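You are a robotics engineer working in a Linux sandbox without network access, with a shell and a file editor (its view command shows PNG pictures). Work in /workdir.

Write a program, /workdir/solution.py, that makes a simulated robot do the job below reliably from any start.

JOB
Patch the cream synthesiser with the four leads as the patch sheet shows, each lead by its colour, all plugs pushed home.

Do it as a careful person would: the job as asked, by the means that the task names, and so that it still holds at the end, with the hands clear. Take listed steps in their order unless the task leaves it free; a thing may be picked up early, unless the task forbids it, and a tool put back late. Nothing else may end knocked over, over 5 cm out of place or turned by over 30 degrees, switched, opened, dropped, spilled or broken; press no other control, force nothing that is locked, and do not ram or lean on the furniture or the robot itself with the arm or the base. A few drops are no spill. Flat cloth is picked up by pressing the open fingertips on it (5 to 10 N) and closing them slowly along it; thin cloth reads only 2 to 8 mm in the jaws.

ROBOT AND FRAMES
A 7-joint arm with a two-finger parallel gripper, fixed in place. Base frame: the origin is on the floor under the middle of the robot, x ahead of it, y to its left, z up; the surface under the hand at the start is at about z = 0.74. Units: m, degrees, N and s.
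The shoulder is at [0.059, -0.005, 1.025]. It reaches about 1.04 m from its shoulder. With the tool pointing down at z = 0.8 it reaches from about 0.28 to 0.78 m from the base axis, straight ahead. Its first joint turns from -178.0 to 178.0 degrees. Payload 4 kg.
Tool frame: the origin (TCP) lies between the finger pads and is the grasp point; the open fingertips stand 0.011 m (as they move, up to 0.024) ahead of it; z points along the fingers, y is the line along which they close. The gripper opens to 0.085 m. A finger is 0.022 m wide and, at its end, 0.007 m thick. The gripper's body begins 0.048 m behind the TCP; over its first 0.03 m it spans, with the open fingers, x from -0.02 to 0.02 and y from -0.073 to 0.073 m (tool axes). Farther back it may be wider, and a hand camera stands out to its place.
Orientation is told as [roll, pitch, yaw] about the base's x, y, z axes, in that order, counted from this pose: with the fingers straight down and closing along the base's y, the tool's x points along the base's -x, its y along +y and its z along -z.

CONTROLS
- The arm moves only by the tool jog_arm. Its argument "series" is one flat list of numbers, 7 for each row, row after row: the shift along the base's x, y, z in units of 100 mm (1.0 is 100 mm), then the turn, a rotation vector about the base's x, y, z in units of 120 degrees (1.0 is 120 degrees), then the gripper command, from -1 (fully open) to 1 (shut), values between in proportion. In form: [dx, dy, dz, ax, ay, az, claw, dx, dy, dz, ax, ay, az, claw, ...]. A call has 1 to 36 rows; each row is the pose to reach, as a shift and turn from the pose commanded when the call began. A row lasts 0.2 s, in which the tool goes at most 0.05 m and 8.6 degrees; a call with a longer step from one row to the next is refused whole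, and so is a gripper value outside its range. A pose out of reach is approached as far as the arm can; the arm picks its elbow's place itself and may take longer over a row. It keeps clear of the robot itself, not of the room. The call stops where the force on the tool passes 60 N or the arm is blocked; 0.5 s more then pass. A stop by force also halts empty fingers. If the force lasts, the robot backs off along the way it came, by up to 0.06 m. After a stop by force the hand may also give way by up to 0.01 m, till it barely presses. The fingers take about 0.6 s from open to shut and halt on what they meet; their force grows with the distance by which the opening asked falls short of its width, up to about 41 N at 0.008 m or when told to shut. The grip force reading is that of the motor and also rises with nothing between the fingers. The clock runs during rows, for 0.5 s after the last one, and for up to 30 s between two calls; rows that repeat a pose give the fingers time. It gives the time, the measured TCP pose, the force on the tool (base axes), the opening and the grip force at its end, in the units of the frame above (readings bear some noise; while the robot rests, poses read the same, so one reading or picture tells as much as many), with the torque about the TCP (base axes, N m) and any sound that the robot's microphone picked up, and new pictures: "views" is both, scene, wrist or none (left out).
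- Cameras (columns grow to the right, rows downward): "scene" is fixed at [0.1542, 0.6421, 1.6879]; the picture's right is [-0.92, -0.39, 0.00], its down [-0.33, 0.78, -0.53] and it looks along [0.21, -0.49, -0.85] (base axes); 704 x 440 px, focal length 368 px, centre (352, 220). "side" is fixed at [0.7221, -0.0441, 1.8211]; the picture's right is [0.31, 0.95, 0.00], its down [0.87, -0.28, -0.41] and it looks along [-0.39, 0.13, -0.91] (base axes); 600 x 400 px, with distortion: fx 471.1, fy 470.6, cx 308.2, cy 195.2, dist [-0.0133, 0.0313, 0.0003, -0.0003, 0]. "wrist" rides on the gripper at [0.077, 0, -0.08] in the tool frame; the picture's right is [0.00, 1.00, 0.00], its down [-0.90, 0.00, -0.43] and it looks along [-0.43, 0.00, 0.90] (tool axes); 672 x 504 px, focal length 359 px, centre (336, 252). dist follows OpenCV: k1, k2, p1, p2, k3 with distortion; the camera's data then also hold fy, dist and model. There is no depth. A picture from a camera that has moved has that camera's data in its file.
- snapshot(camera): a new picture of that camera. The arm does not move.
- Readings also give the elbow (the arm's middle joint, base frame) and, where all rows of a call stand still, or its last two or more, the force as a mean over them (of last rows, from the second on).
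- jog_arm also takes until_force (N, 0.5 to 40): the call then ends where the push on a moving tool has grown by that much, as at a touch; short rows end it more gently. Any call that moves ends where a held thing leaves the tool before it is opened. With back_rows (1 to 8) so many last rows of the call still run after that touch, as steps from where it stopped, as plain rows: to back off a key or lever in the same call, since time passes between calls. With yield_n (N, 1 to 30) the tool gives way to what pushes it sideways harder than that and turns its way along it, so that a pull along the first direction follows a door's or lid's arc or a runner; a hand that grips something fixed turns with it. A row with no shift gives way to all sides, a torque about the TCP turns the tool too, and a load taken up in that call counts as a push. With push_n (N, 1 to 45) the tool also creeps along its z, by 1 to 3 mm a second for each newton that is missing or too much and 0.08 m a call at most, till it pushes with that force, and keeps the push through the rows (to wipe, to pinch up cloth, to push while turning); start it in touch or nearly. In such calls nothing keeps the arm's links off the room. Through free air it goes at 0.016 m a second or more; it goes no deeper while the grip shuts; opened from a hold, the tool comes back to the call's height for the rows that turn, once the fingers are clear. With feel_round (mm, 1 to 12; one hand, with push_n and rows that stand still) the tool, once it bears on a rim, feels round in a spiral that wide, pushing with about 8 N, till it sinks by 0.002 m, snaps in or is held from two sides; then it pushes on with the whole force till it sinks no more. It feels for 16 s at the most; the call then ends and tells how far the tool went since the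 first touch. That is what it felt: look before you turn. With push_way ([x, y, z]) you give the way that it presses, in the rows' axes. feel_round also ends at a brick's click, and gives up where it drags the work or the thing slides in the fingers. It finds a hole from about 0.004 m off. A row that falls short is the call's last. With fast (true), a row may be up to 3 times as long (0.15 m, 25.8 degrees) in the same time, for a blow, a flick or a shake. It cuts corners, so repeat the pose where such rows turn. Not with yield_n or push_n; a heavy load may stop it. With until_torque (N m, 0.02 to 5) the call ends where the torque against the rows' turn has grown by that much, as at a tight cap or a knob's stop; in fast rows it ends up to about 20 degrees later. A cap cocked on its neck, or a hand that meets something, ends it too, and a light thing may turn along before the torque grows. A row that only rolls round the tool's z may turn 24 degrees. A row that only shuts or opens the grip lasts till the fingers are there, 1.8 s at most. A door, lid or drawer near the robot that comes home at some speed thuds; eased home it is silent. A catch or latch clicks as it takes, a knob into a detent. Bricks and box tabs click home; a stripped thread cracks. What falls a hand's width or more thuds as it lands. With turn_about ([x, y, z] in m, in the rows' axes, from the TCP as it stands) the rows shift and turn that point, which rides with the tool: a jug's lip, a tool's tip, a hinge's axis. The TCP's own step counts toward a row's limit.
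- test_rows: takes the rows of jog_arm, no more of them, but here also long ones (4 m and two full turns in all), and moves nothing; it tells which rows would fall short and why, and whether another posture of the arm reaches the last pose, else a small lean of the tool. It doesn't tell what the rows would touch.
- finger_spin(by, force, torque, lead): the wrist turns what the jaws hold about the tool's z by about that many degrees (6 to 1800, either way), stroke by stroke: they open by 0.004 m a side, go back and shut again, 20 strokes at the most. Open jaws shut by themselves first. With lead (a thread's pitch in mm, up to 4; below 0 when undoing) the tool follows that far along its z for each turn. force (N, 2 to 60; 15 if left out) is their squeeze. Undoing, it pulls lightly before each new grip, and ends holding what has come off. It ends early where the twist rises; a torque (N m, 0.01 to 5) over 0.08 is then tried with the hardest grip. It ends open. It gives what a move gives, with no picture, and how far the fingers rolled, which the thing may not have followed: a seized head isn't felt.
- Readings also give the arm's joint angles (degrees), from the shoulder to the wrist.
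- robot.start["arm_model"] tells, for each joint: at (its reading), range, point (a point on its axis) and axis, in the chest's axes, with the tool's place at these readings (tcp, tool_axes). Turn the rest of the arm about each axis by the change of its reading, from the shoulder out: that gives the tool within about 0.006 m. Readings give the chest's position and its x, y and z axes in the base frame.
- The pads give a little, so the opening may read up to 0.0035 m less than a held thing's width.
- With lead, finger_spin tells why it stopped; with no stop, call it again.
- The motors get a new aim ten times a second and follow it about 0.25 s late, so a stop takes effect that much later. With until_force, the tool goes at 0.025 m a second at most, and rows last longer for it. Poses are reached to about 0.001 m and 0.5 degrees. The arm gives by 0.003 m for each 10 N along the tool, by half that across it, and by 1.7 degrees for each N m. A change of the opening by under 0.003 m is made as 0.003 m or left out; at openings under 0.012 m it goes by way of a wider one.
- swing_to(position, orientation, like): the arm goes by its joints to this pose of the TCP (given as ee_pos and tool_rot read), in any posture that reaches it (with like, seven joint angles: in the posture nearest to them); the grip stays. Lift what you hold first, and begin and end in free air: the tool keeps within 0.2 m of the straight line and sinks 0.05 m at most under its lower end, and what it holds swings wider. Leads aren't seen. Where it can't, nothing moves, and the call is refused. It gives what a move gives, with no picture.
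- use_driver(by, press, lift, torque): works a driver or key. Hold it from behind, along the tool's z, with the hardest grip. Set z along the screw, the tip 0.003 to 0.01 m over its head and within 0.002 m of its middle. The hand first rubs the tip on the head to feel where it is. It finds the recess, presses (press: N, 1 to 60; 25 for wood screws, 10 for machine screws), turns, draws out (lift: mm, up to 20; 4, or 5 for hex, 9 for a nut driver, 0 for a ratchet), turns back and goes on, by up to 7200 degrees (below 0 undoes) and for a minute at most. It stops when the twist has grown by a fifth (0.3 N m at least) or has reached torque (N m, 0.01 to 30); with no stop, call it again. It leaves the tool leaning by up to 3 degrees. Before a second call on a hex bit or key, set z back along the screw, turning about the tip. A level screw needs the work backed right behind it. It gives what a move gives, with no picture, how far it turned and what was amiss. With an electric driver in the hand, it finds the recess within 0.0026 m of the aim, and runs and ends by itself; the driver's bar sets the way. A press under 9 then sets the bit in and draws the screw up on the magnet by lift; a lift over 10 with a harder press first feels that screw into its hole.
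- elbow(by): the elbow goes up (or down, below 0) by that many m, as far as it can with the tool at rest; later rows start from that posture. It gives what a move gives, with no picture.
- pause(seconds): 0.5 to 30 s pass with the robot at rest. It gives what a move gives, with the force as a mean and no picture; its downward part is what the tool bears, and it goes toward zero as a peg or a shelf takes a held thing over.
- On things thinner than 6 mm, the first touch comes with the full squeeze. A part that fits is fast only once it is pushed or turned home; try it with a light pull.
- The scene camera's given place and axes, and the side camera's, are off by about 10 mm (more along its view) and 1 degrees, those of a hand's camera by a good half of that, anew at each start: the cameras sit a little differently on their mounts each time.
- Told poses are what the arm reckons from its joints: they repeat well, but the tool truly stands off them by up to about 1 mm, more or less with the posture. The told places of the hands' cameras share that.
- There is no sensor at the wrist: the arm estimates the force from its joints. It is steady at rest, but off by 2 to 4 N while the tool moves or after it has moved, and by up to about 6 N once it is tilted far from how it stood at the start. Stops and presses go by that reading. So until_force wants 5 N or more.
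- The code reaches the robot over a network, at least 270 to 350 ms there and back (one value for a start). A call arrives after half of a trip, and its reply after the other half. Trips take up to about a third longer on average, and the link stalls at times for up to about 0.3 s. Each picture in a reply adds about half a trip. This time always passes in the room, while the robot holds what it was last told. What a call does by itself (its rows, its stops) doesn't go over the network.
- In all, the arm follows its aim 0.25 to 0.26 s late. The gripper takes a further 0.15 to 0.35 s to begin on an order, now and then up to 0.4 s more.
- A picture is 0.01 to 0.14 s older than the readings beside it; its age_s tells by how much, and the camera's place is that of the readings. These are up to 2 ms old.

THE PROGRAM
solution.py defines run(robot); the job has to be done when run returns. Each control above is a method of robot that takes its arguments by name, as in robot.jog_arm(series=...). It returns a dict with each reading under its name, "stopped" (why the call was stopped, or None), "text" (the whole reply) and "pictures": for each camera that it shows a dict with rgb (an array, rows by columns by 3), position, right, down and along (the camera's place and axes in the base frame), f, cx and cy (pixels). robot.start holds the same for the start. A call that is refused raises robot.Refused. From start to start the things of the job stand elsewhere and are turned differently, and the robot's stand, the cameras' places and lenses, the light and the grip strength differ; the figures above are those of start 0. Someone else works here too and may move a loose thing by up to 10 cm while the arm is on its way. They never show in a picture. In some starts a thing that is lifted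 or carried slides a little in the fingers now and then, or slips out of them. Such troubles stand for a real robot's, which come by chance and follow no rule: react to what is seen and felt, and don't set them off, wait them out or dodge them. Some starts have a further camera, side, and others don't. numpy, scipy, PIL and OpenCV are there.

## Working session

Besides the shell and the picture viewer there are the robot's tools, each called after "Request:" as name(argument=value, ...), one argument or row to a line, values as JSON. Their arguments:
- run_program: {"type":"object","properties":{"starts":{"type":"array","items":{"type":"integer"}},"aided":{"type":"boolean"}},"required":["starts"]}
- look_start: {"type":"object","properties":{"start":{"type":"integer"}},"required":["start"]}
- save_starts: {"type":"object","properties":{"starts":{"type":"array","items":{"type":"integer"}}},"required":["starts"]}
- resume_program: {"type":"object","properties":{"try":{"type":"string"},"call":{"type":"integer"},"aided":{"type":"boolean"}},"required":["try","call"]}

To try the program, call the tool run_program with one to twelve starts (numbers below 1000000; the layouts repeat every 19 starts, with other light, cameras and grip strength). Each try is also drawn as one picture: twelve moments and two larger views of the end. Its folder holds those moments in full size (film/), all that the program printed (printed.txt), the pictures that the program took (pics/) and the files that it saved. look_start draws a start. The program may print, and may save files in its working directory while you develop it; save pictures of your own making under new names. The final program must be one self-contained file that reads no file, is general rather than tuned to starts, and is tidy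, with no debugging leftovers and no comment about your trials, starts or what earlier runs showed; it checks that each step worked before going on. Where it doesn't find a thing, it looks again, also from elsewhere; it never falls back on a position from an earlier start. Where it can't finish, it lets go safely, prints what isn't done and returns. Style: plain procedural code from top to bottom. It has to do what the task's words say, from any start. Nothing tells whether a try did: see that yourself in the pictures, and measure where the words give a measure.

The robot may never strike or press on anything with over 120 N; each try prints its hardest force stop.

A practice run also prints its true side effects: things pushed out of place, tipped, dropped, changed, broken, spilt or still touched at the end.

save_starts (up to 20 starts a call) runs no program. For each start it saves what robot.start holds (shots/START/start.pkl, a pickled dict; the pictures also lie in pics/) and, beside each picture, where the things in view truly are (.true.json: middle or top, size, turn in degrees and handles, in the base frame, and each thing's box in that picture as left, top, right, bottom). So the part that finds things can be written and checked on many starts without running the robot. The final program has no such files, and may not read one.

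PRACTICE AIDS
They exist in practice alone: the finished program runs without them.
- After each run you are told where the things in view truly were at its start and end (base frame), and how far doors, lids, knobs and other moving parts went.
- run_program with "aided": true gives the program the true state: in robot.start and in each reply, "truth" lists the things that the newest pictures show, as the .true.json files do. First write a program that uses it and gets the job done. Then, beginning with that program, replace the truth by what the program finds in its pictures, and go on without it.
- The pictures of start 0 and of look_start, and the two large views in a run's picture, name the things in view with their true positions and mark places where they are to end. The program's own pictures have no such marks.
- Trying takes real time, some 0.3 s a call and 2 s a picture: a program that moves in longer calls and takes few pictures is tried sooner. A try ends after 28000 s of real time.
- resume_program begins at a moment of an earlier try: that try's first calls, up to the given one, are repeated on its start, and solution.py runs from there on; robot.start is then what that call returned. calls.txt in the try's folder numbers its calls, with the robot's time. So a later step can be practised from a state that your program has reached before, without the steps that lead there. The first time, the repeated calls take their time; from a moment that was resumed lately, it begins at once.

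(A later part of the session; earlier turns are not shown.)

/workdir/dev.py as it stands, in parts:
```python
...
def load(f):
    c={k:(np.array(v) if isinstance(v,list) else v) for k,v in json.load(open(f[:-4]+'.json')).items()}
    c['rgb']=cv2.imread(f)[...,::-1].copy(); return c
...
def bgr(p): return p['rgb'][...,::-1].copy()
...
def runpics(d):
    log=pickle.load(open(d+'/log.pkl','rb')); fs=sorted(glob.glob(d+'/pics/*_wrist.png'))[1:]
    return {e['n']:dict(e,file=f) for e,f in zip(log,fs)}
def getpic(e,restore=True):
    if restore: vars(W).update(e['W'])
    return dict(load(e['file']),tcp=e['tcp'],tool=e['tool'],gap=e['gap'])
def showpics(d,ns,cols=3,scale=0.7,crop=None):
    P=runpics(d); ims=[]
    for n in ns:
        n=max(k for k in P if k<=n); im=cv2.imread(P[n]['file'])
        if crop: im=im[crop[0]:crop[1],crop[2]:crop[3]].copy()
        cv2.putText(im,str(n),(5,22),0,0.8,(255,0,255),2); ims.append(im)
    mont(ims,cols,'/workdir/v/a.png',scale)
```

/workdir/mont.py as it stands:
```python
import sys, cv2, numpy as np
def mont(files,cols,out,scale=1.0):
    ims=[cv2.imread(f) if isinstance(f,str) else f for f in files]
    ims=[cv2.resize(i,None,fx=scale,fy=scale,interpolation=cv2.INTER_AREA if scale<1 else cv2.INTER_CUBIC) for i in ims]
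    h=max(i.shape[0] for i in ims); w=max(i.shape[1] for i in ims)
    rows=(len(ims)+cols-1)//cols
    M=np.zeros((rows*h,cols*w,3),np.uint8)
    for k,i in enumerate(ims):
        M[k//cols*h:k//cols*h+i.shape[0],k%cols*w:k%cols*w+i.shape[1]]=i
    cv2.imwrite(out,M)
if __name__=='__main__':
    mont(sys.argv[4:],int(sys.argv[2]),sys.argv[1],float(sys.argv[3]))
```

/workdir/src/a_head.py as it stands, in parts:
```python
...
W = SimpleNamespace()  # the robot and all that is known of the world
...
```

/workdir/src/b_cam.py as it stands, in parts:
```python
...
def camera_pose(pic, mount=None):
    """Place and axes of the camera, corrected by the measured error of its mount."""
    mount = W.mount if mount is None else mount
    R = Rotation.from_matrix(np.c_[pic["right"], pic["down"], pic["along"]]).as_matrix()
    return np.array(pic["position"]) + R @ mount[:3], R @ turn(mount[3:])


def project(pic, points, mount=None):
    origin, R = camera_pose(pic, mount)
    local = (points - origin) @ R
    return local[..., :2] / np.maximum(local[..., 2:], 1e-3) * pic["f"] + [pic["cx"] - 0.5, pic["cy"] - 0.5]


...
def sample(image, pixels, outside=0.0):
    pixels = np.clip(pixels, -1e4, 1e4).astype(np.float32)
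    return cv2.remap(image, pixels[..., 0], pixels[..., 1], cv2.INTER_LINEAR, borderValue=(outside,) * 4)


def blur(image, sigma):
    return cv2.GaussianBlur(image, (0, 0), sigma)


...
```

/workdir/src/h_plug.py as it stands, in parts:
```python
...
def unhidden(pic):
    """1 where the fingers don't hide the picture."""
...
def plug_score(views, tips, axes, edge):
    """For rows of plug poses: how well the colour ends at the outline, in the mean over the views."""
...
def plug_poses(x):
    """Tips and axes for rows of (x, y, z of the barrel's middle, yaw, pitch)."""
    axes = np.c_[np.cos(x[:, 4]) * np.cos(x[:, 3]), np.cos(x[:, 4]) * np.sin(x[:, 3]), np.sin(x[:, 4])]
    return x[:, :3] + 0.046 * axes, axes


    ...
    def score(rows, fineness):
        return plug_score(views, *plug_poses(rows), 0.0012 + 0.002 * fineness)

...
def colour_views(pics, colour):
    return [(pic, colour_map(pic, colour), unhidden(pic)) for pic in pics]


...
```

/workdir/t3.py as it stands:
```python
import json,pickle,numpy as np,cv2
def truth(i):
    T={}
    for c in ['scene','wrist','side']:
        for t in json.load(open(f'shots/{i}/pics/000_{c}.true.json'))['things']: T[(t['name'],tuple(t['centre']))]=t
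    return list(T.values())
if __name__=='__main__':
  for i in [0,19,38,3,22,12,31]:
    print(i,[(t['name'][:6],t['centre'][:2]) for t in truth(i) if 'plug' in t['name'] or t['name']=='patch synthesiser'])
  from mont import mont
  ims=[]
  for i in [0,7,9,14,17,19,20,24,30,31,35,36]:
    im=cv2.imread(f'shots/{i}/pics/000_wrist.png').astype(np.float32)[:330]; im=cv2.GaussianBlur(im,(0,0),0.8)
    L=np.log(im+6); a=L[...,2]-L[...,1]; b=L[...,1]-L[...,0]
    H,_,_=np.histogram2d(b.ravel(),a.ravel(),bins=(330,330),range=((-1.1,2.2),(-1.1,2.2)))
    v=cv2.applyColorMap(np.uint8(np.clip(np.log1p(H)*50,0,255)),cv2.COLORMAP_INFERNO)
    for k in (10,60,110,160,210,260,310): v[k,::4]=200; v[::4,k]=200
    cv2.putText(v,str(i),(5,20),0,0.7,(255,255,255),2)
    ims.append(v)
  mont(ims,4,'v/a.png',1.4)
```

View /workdir/v/a.png

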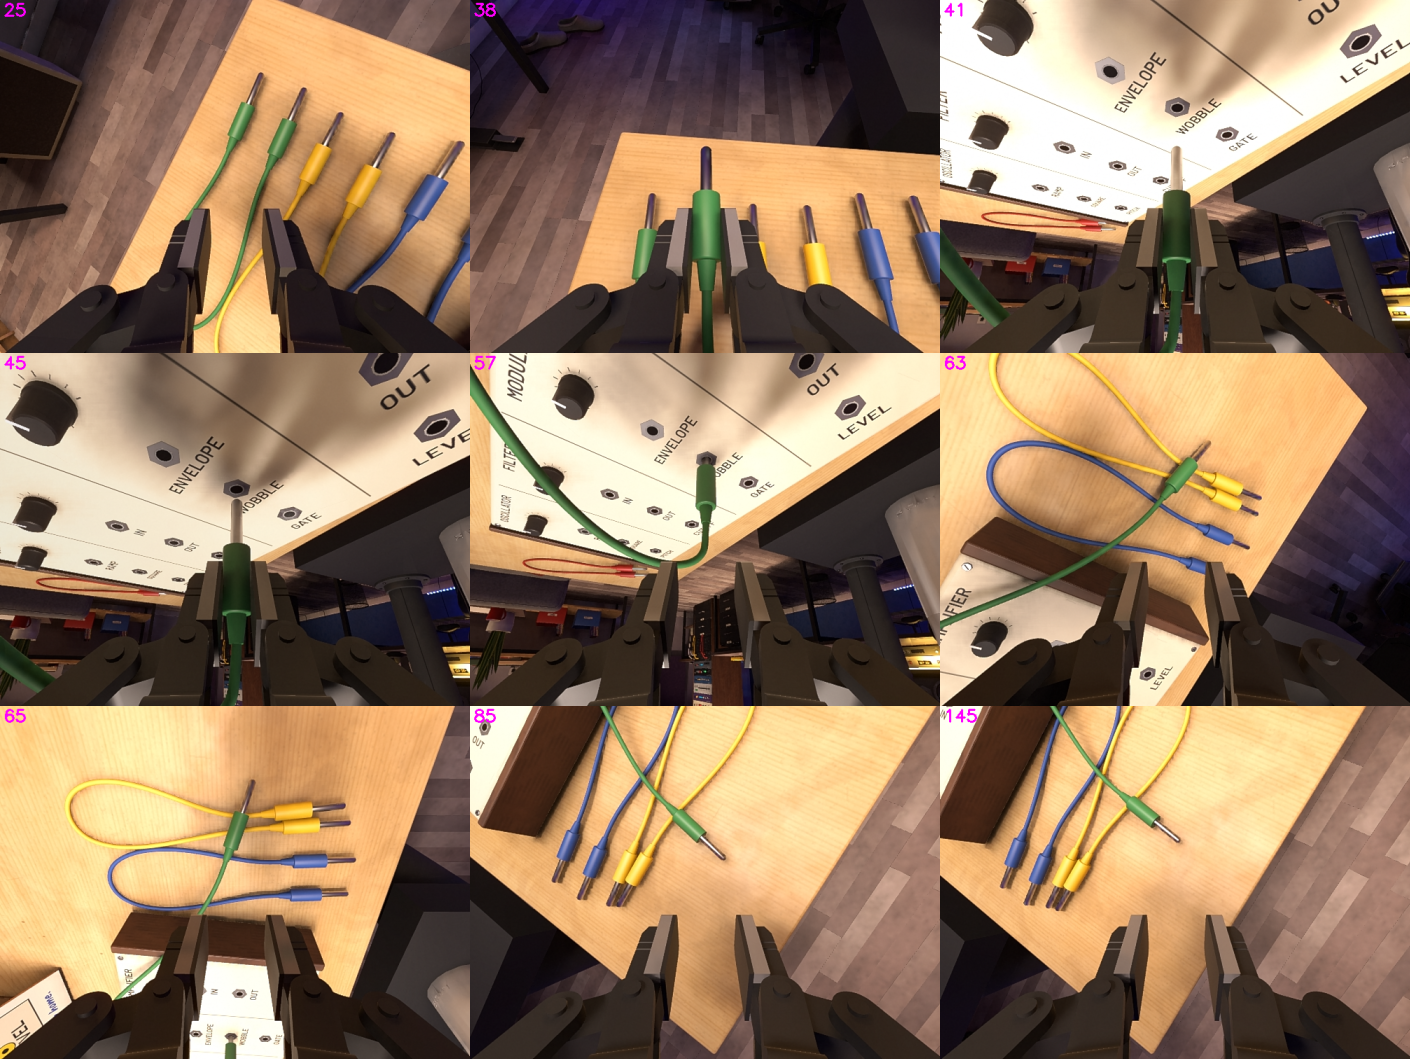

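```bash
cd /workdir && cat > t10.py <<'E'
exec(open('/workdir/dev.py').read())
P=runpics('runs/010_start0')
for n,e in P.items():
    if 0.003<e['gap']<0.018:
        T=[t for t in e['truth'] if 'plug' in t['name']]
        t=min(T,key=lambda t:np.linalg.norm(np.array(t['centre'])-e['tcp']))
        print(n,t['name'][:6],(e['tool'].T@(np.array(t['centre'])-e['tcp'])*1000).round(1),t.get('tilt'),t.get('yaw'),e['tool'][2].round(2))
print(t)
E
python3 t10.py
```

```text
36 green  [ 3.1  0.7 33.4] 90 -108.0 [ 0.82 -0.   -0.58]
38 green  [ 3.5 -0.4 33.4] 90 -112.0 [ 0.82 -0.   -0.58]
41 green  [ 2.7  0.  33.3] 0 119.0 [-0.58 -0.   -0.82]
42 green  [ 2.7  0.  33.3] 0 119.0 [-0.58 -0.   -0.82]
45 green  [ 3.1  0.  32.5] 1 119.0 [-0.58  0.   -0.82]
73 green  [-10.2   0.   17.8] 70 118.0 [ 0.38  0.   -0.92]
75 green  [-10.2   0.1  18. ] 70 118.0 [ 0.38  0.   -0.93]
93 green  [-11.   -0.   20.3] 83 24.0 [-0.17  0.01 -0.99]
95 green  [-10.8  -0.2  20.8] 83 24.0 [-0.17  0.01 -0.99]
113 green  [10.  -0.1 22. ] 83 23.0 [ 0.1   0.01 -1.  ]
115 green  [ 9.8  0.1 22.3] 83 23.0 [ 0.1   0.01 -1.  ]
133 green  [-10.4  -0.8  18.6] 85 9.0 [ 0.07  0.   -1.  ]
135 green  [-10.9  -0.8  19.4] 85 9.0 [ 0.07  0.   -1.  ]
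155 green  [ 5.8 -0.3 30.9] 85 11.0 [ 0.72  0.   -0.69]
157 green  [ 5.4 -0.7 31.2] 85 12.0 [ 0.72  0.   -0.69]
176 green  [-9.2 -0.1 17.9] 83 20.0 [ 0.14 -0.   -0.99]
178 green  [-9.1  0.1 18.8] 84 19.0 [ 0.13  0.   -0.99]
201 blue p [10.6  0.6 26.7] 90 -92.0 [ 0.25  0.17 -0.95]
203 blue p [10.9 -0.6 26.5] 90 -93.0 [ 0.25  0.17 -0.95]
226 blue p [ 3.2  0.2 34.1] 89 163.0 [ 0.82 -0.   -0.58]
228 blue p [ 4.1 -0.1 34.1] 90 163.0 [ 0.82 -0.   -0.58]
234 blue p [ 3.6 -0.6 33.6] 0 109.0 [-0.58 -0.   -0.82]
235 blue p [ 3.6 -0.6 33.6] 0 109.0 [-0.58 -0.   -0.82]
238 blue p [ 3.1  0.2 33.7] 0 109.0 [-0.57  0.   -0.82]
282 blue p [10.9  0.5 23.4] 90 112.0 [ 0.23  0.   -0.97]
284 blue p [11.   0.2 23.5] 90 112.0 [ 0.23  0.   -0.97]
302 blue p [-9.3 -0.1 17.7] 83 152.0 [ 0.22  0.01 -0.98]
304 blue p [-9.9 -0.3 17.6] 83 152.0 [ 0.22  0.01 -0.98]
345 blue p [-10.5  -0.1  21.2] 85 154.0 [ 0.09 -0.   -1.  ]
347 blue p [-11.6   0.1  21.1] 85 154.0 [ 0.09 -0.   -1.  ]
380 blue p [ 2.8  0.6 33.2] 86 166.0 [ 0.82 -0.   -0.57]
382 blue p [ 2.7  0.4 32.8] 86 166.0 [ 0.82  0.   -0.57]
388 blue p [ 4.1  0.  31.8] 3 121.0 [-0.56 -0.02 -0.83]
389 blue p [ 4.1  0.  31.8] 3 121.0 [-0.56 -0.02 -0.83]
392 blue p [ 3.   0.1 25. ] 7 114.0 [-0.57 -0.   -0.82]
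394 blue p [ 3.1  0.3 24.8] 6 114.0 [-0.57  0.   -0.82]
396 blue p [ 2.6 -0.3 24.6] 5 114.0 [-0.59 -0.   -0.81]
422 red pa [-10.1   0.   17.5] 90 118.0 [ 0.  0. -1.]
424 red pa [-9.6 -0.2 17.8] 90 118.0 [ 0.  0. -1.]
443 red pa [ 2.8 -0.5 33.1] 90 71.0 [ 0.82 -0.   -0.58]
445 red pa [ 2.5  0.5 33.6] 90 72.0 [ 0.82 -0.   -0.58]
449 red pa [ 2.5  0.3 33.4] 1 -72.0 [-0.58  0.   -0.82]
450 red pa [ 2.5  0.3 33.4] 1 -72.0 [-0.58  0.   -0.82]
453 red pa [ 3.3  0.  33.7] 1 -72.0 [-0.57  0.   -0.82]
478 red pa [ 8.8  0.1 18.2] 90 -141.0 [-0.  0. -1.]
480 red pa [10.5  0.1 18.8] 90 -142.0 [-0.  0. -1.]
499 red pa [ 4.7 -0.6 31.7] 90 -147.0 [ 0.72  0.   -0.7 ]
501 red pa [ 5.   0.4 31.6] 90 -147.0 [ 0.72  0.   -0.7 ]
505 red pa [ 5.3 -0.9 31.5] 1 -154.0 [-0.7   0.   -0.72]
506 red pa [ 5.3 -0.9 31.5] 1 -154.0 [-0.7   0.   -0.72]
509 red pa [ 4.8 -0.6 31.5] 1 -154.0 [-0.7  -0.   -0.72]
546 red pa [ 5.8  0.3 35.2] 0 -154.0 [-0.69  0.   -0.72]
548 red pa [ 5.7  0.2 35.2] 2 -154.0 [-0.69 -0.   -0.72]
574 red pa [-13.    0.2  18. ] 89 159.0 [ 0.    0.18 -0.98]
576 red pa [-13.6  -0.2  19. ] 88 159.0 [-0.    0.18 -0.98]
{'name': 'red patch plug', 'centre': [0.476, 0.279, 0.809], 'size': [0.014, 0.014, 0.074], 'yaw': 159.0, 'tilt': 88, 'foot_top_z': [0.8, 0.818]}
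```

```bash
cd /workdir && cat > x.py <<'E'
exec(open('/workdir/dev.py').read())
showpics('runs/010_start0',[38,41,45,228,234,388,445,449,505,75,203,576],6,2.0,crop=(170,470,280,396))
E
python3 x.py
```

```text
(no output)
```

View /workdir/v/a.png

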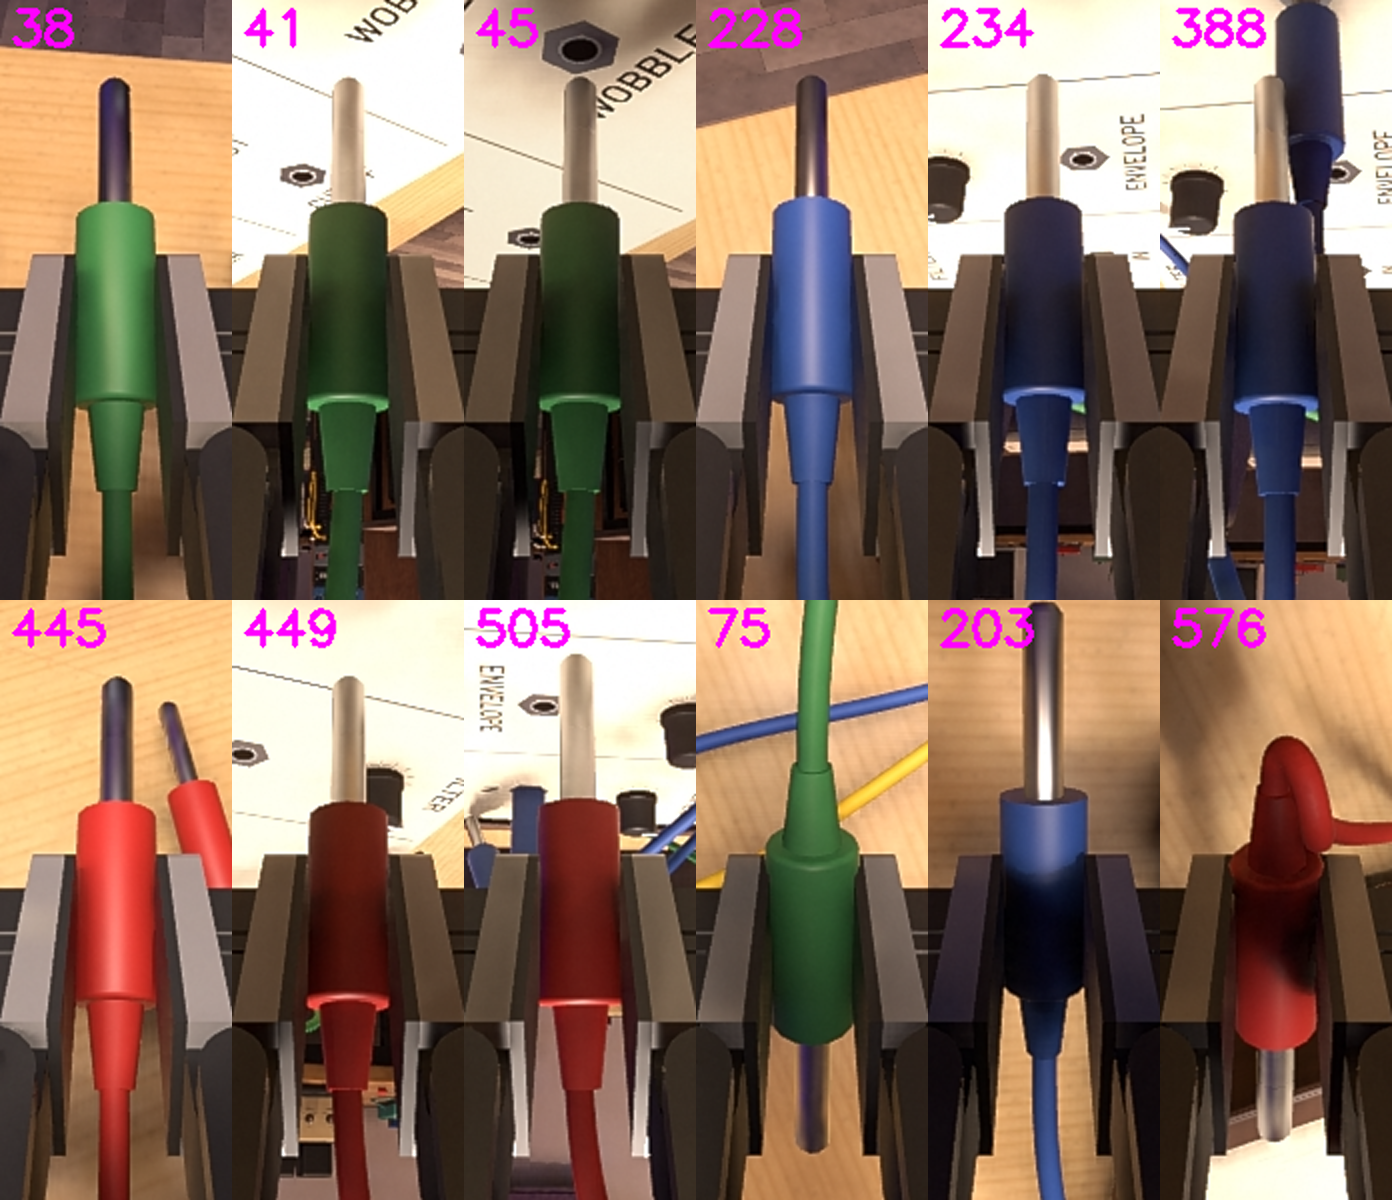

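```bash
cd /workdir && cat > x.py <<'E'
exec(open('/workdir/dev.py').read())
P=runpics('runs/010_start0')
ims=[]
for n in (38,41,445,449):
    pic=getpic(P[n])
    tip=pic['tcp']+pic['tool']@np.array([0.0243,0,0.0634]); ax=pic['tool']@np.array([0.5736,0,0.8192]); sd=pic['tool'][:,1]
    way,aside=np.meshgrid(np.r_[-0.006:0.082:0.00007],np.r_[-0.011:0.011:0.00007])
    px=project(pic,tip-way[...,None]*ax+aside[...,None]*sd).astype(np.float32)
    im=cv2.remap(bgr(pic),px[...,0],px[...,1],cv2.INTER_CUBIC)
    im=(255*(im/255.)**0.7).astype(np.uint8)
    for w in range(0,81,2):
        x=int((w/1000+0.006)/0.00007); cv2.line(im,(x,0),(x,16 if w%10==0 else 7),(255,0,255),1)
    for a in range(-10,11):
        y=int((a/1000+0.011)/0.00007)
        for w in (-5,28,64,78):
            x=int((w/1000+0.006)/0.00007); cv2.line(im,(x,y),(x+(14 if a%5==0 else 6),y),(255,255,0),1)
    ims.append(im)
mont(ims,1,'v/a.png',1.0)
E
python3 x.py
```

```text
(no output)
```

View /workdir/v/a.png

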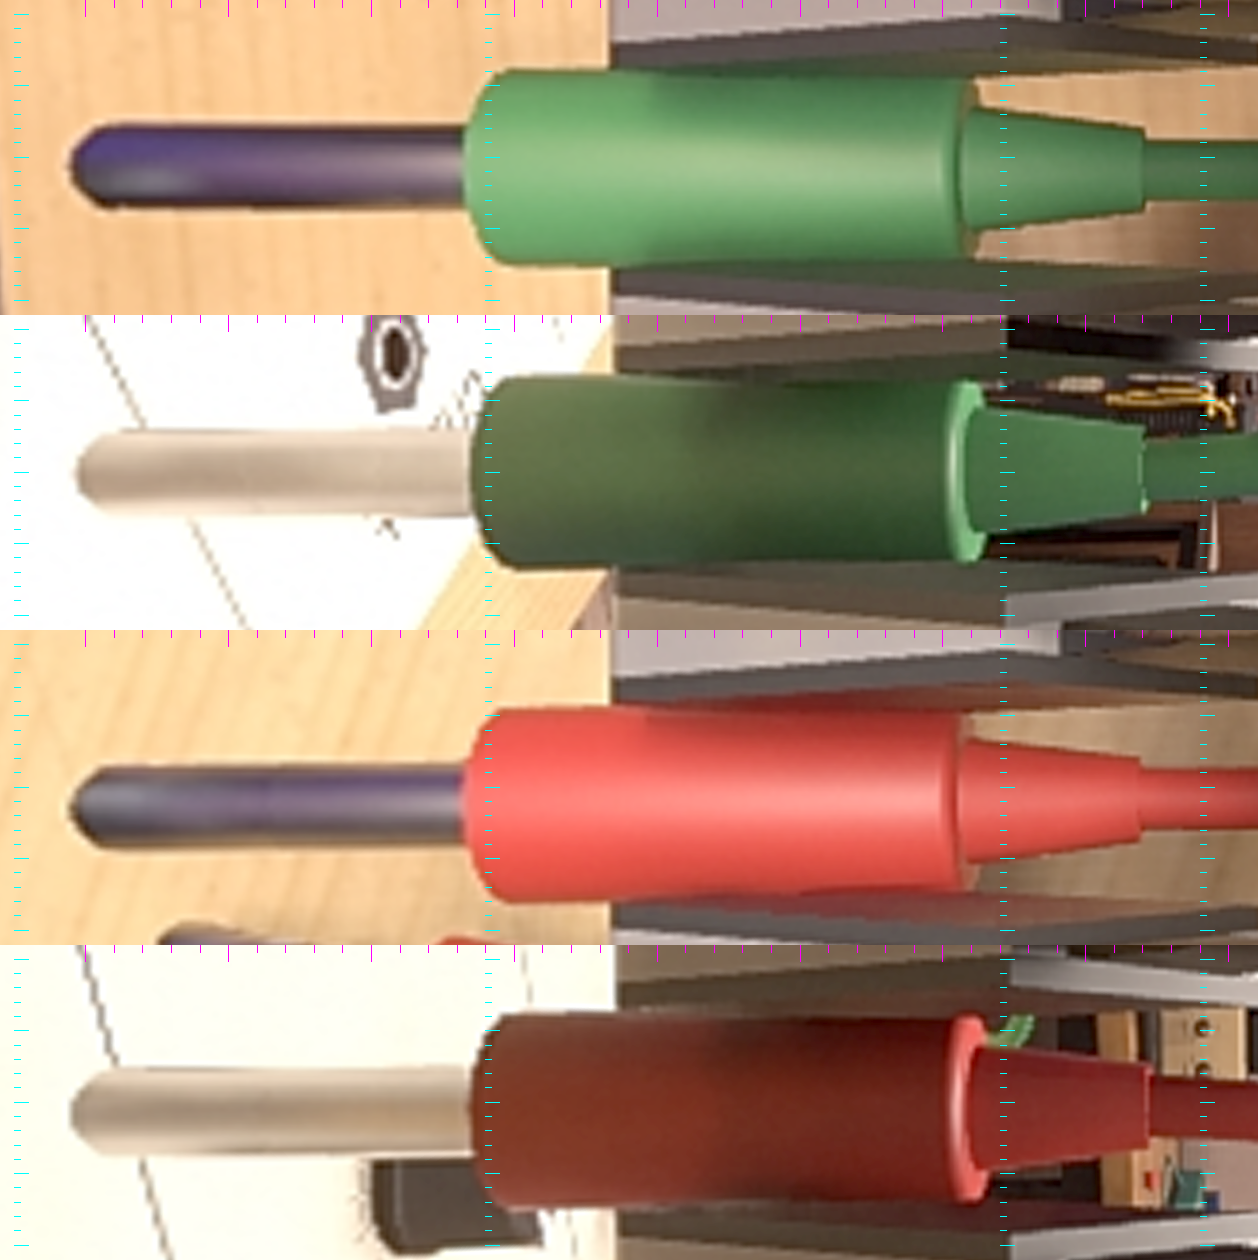

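```bash
cd /workdir && cat > t11.py <<'E'
exec(open('/workdir/dev.py').read())
def edge_model(k):
    rows=[]
    def sides(a,ra,b,rb,n,w):
        for t in np.linspace(0,1,n):
            for s in (-1,1): rows.append((a+(b-a)*t,ra+(rb-ra)*t,s*1.52,0.001,0.001*(rb-ra)/(b-a),0,w))
    def rim(way,r,angles,w):
        for a in angles: rows.append((way,r,a,0,0,0.1,w))
    sides(0.004,k['pin'],0.025,k['pin'],8,1)
    sides(0.031,k['b0'],0.059,k['b1'],10,1)
    sides(0.064,k['r0'],0.0725,k['r1'],5,1)
    rim(k['tipw'],k['tipr'],[-0.7,-0.35,0,0.35,0.7],1.5)
    rim(k['front'],k['b0'],np.linspace(-1,1,9),1)
    rim(k['rear'],k['b1'],np.linspace(-1,1,9),0.6)
    rim(k['end'],0.003,[-1.1,-0.8,0,0.8,1.1],1)
    return np.array(rows).T
K=dict(pin=0.003,b0=0.0069,b1=0.0067,r0=0.0042,r1=0.0031,tipw=0.0,tipr=0.0018,front=0.030,rear=0.0615,end=0.074)
def edge_score(pic,image,tips,axes,reach,model,each=False):
    way,radius,angle,dway,dradius,dangle,weight=(c[None,:,None] for c in model)
    toward=camera_pose(pic)[0]-tips
    toward-=axes*(toward*axes).sum(1,keepdims=True); toward/=np.linalg.norm(toward,axis=1,keepdims=True)
    side=np.cross(axes,toward)
    def px(w,r,a): return project(pic,tips[:,None]-w*axes[:,None]+r*(np.cos(a)*toward[:,None]+np.sin(a)*side[:,None]))
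    at=px(way,radius,angle); t=px(way+dway,radius+dradius,angle+dangle)-at
    n=t[...,::-1]*[1,-1]/(np.linalg.norm(t,axis=-1,keepdims=True)+1e-9)
    d=np.linalg.norm(sample(image,at+reach*n)-sample(image,at-reach*n),axis=-1)
    e=d/(d+C)
    if each: return e
    return (e*weight[...,0]).sum(1)/weight.sum()
C=0.25
def img(pic,s): return blur(np.log(pic['rgb'].astype(np.float32)+30),s)
def poses(pic,x):
    a=np.c_[np.cos(x[:,3]),x[:,4],np.sin(x[:,3])]; a/=np.linalg.norm(a,axis=1,keepdims=True)
    return (x[:,:3]+0.046*a)@pic['tool'].T+pic['tcp'],a@pic['tool'].T
def fit(pic,x,model):
    I=img(pic,0.7)
    f=lambda rows:edge_score(pic,I,*poses(pic,rows),0.8,model)
    # whitened CMA-like
    rng=np.random.default_rng(0); cov=np.diag([0.002,0.0005,0.002,0.06,0.005])**2
    for r in range(25):
        rows=rng.multivariate_normal(x,cov,300); s=f(rows); top=rows[np.argsort(-s)[:30]]
        cov=0.4*cov+0.6*(top-x).T@(top-x)/30; x=top.mean(0)
    return x,f(x[None])[0]
if __name__=='__main__':
    P=runpics('runs/010_start0'); M=edge_model(K)
    for n in (36,38,41,45,155,157,226,228,234,238,380,382,388,443,445,449,453,499,501,505,509):
        e=P[n]; pic=getpic(e)
        t=min([t for t in e['truth'] if 'plug' in t['name']],key=lambda t:np.linalg.norm(np.array(t['centre'])-e['tcp']))
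        c=e['tool'].T@(np.array(t['centre'])-e['tcp'])
        tilt=np.radians(46 if n in(155,157,499,501,505,509) else 55)
        a=np.array([np.cos(tilt),0,np.sin(tilt)])
        x,q=fit(pic,np.r_[c-0.009*a,tilt,0],M)
        a=np.array([np.cos(x[3]),0,np.sin(x[3])])
        print(n,'centre',((x[:3]+0.009*a)*1000).round(1),'true',(c*1000).round(1),'tilt',np.degrees(x[3]).round(1),'world',np.degrees(np.arccos(-(e['tool']@a)[2])).round(1),t['tilt'],'tip',((x[:3]+0.046*a)*1000).round(1),np.degrees(x[4]).round(1),round(q,2))
E
time python3 t11.py
```

```text
36 centre [ 2.6  0.8 33. ] true [ 3.1  0.7 33.4] tilt 54.8 world 90.0 90 tip [24.   0.8 63.2] -0.2 0.53
38 centre [ 3.3  0.8 32.5] true [ 3.5 -0.4 33.4] tilt 55.1 world 89.6 90 tip [24.5  0.8 62.8] -0.2 0.64
41 centre [ 2.2 -0.1 33.8] true [ 2.7  0.  33.3] tilt 54.7 world 0.2 0 tip [23.6 -0.1 64. ] 0.1 0.6
45 centre [ 3.  -0.1 32.1] true [ 3.1  0.  32.5] tilt 55.3 world 0.4 1 tip [24.1 -0.1 62.5] 0.1 0.62
155 centre [ 5.5 -0.1 30.5] true [ 5.8 -0.3 30.9] tilt 52.0 world 84.2 85 tip [28.3 -0.1 59.7] -0.3 0.55
157 centre [ 5.5 -0.4 31.1] true [ 5.4 -0.7 31.2] tilt 51.7 world 84.3 85 tip [28.5 -0.4 60.1] -0.1 0.61
226 centre [ 3.6 -0.3 33.2] true [ 3.2  0.2 34.1] tilt 55.7 world 89.2 89 tip [24.4 -0.3 63.8] -0.1 0.58
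228 centre [ 3.2 -0.  33.7] true [ 4.1 -0.1 34.1] tilt 55.2 world 89.7 90 tip [24.4 -0.  64.1] 0.0 0.64
234 centre [ 2.7 -0.4 34.4] true [ 3.6 -0.6 33.6] tilt 55.3 world 0.6 0 tip [23.7 -0.4 64.8] -0.2 0.61
238 centre [ 2.3  0.  34.2] true [ 3.1  0.2 33.7] tilt 55.5 world 0.4 0 tip [23.3  0.  64.7] -0.3 0.63
380 centre [ 2.5  0.1 32.7] true [ 2.8  0.6 33.2] tilt 58.2 world 86.8 86 tip [22.   0.1 64.2] 0.2 0.58
382 centre [ 2.4  0.1 32.7] true [ 2.7  0.4 32.8] tilt 58.4 world 86.6 86 tip [21.8  0.1 64.2] 0.2 0.64
388 centre [ 2.8  0.3 32.2] true [ 4.1  0.  31.8] tilt 55.2 world 1.1 3 tip [23.9  0.3 62.6] -1.3 0.61
443 centre [ 3.4  0.8 32.8] true [ 2.8 -0.5 33.1] tilt 55.5 world 89.1 90 tip [24.4  0.8 63.2] 0.4 0.59
445 centre [ 3.   1.1 33.1] true [ 2.5  0.5 33.6] tilt 55.2 world 89.4 90 tip [24.1  1.1 63.5] 0.6 0.63
449 centre [ 2.6  0.6 33.2] true [ 2.5  0.3 33.4] tilt 54.5 world 0.4 1 tip [24.1  0.6 63.3] 0.1 0.6
453 centre [ 2.9  0.8 33.3] true [ 3.3  0.  33.7] tilt 54.8 world 0.5 1 tip [24.2  0.8 63.6] 0.3 0.59
499 centre [ 5.1  0.5 32.2] true [ 4.7 -0.6 31.7] tilt 46.8 world 89.1 90 tip [30.5  0.5 59.2] -0.9 0.58
501 centre [ 5.4  1.3 32.1] true [ 5.   0.4 31.6] tilt 46.7 world 89.2 90 tip [30.8  1.3 59.1] -0.7 0.65
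505 centre [ 4.6  0.1 31.6] true [ 5.3 -0.9 31.5] tilt 46.1 world 0.3 1 tip [30.2  0.1 58.3] -0.9 0.62
509 centre [ 4.8  0.4 31.4] true [ 4.8 -0.6 31.5] tilt 45.9 world 0.1 1 tip [30.6  0.4 58. ] -0.7 0.65
real	0m3.033s
user	0m3.180s
sys	0m0.044s
```

```bash
cd /workdir && cat > t12.py <<'E'
exec(open('/workdir/t11.py').read().split("if __name__")[0])
import gzip
M=edge_model(K)
def climb2(score,x,spread,rounds=20,n=200):
    rng=np.random.default_rng(0); cov=np.diag(spread)**2
    for r in range(rounds):
        rows=x+rng.normal(size=(n,len(x)))@np.linalg.cholesky(cov+np.diag(spread*1e-3)**2).T; top=rows[np.argsort(-score(rows))[:n//10]]
        cov=0.4*cov+0.6*(top-x).T@(top-x)/len(top); x=top.mean(0)
    return x,score(x[None])[0]
P=runpics('runs/010_start0'); ns=sorted(P)
def tr(e,near,colour):
    t=min([t for t in e['truth'] if colour+' patch plug' in t['name']],key=lambda t:np.linalg.norm(np.array(t['centre'])-near)); return t
for f in sorted(glob.glob('runs/010_start0/W*.pkl.gz')):
    n=int(f.split('W')[1][:3]); st=pickle.load(gzip.open(f)); vars(W).update(st)
    last=[k for k in ns if k<=n][-2:]; nxt=[k for k in ns if k>n][:1]
    pics=[getpic(P[k],False) for k in last+nxt]
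    colour=W.loose[0].colour if W.loose else None
    for plug in [p for p in W.loose if p.colour==colour]:
        t=tr(P[last[-1]],plug.middle,colour); c=np.array(t['centre'])
        out=[]
        def rep(x):
            tips,axes=plug_poses(x[None]); return '%s p%5.1f'%(np.round((tips[0]-0.037*axes[0]-c)*1000).astype(int),np.degrees(x[4]))
        out.append(rep(plug.x))
        for use in (pics[:2],pics):
            V=[(p,img(p,0.7),unhidden(p)) for p in use]; CV=colour_views(use,colour)
            def sc(rows):
                tips,axes=plug_poses(rows)
                return sum(edge_score(p,I,tips,axes,0.8,M) for p,I,_ in V)/len(V)+0.3*plug_score(CV,tips,axes,0.0012)
            x,q=climb2(sc,plug.x,np.array([0.002,0.002,0.003,0.05,0.2]))
            out.append(rep(x)+' %.2f'%q)
        print(n,colour[0],'true',t['tilt']-90,' | '.join(out))
E
time python3 t12.py
```

```text
27 g true 0 [1 0 0] p  0.0 | [1 0 1] p -1.4 0.88 | [1 0 1] p -1.3 0.72
27 g true 0 [0 0 0] p  0.0 | [0 0 1] p -0.9 0.87 | [0 0 0] p -1.0 0.86
65 g true -19 [0 1 0] p-22.5 | [0 1 0] p-20.0 0.84 | [0 1 0] p-20.3 0.84
85 g true -7 [2 1 2] p  9.9 | [ 1  0 -1] p -7.4 0.86 | [ 1  0 -1] p -6.9 0.84
105 g true -7 [1 2 4] p  5.6 | [1 1 0] p -6.9 0.86 | [0 1 0] p -7.4 0.79
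125 g true -5 [0 1 0] p -4.1 | [0 1 0] p -5.6 0.80 | [0 1 0] p -5.6 0.79
145 g true -5 [ 1  1 -1] p  0.0 | [ 1  1 -1] p -5.3 0.85 | [ 0  0 -1] p -5.7 0.84
166 g true -7 [0 1 0] p -7.5 | [0 0 0] p -7.5 0.86 | [0 1 0] p -6.9 0.81
188 y true 0 [0 0 0] p  0.0 | [1 0 0] p -0.5 0.79 | [1 1 0] p -0.9 0.79
188 y true 0 [0 0 0] p  0.0 | [1 0 0] p -1.4 0.78 | [1 0 0] p -1.4 0.79
192 b true 0 [1 0 0] p  0.0 | [1 0 0] p -0.5 0.81 | [ 1  0 -1] p -0.7 0.78
192 b true 0 [ 1  1 -3] p -4.3 | [ 1  0 -1] p -0.1 0.78 | [ 1  0 -1] p -0.3 0.75
213 b true -2 [1 0 0] p  0.0 | [1 0 0] p -2.4 0.79 | [0 0 0] p -2.1 0.82
213 b true 0 [2 0 0] p  0.0 | [ 0  0 -1] p -0.1 0.78 | [ 0  0 -1] p -0.1 0.54
274 b true 0 [ 1  0 -1] p -1.8 | [ 1  0 -1] p -0.7 0.78 | [ 1  0 -1] p -0.7 0.75
294 b true -8 [ 0  1 -1] p-12.5 | [1 0 0] p -8.6 0.79 | [1 0 0] p -7.9 0.76
314 b true -6 [2 0 7] p 15.9 | [ 1  0 -1] p -5.7 0.76 | [ 0  0 -1] p -5.9 0.73
337 b true -6 [ 0  2 -2] p-19.8 | [ 0  0 -1] p -6.3 0.76 | [ 0  0 -1] p -6.1 0.75
370 b true -4 [1 1 0] p  0.0 | [0 0 0] p -4.4 0.77 | [ 0  0 -1] p -3.4 0.79
413 r true 0 [1 1 0] p  0.0 | [1 1 0] p -0.2 0.91 | [1 1 1] p -0.7 0.90
413 r true 0 [1 1 0] p  0.0 | [1 1 0] p -0.4 0.90 | [1 1 1] p  1.6 0.85
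434 r true 0 [1 1 0] p  0.0 | [1 1 0] p -0.5 0.87 | [1 1 0] p -0.3 0.83
434 r true 0 [0 0 0] p  0.0 | [0 0 0] p  0.2 0.91 | [0 0 0] p -1.5 0.92
469 r true 0 [1 1 0] p  0.0 | [1 1 1] p  0.1 0.94 | [1 1 0] p -0.5 0.91
490 r true 0 [1 0 0] p  0.0 | [1 0 0] p -0.8 0.96 | [1 0 0] p -0.8 0.97
531 r true -90 [ 1 -1  1] p-93.7 | [ 1 -1  1] p-93.1 0.73 | [ 1 -1  1] p-92.1 0.76
531 r true -90 [ 3 -2 26] p-56.8 | [ 3 -2 28] p-52.2 0.55 | [ 3 -2 28] p-52.7 0.45
538 r true -90 [1 0 3] p-90.8 | [0 0 2] p-90.9 0.75 | [0 0 0] p-89.9 0.74
565 r true 0 [1 0 0] p  0.0 | [1 0 1] p -0.5 0.87 | [1 0 0] p -0.7 0.88
real	0m16.573s
user	0m16.637s
sys	0m0.084s
```

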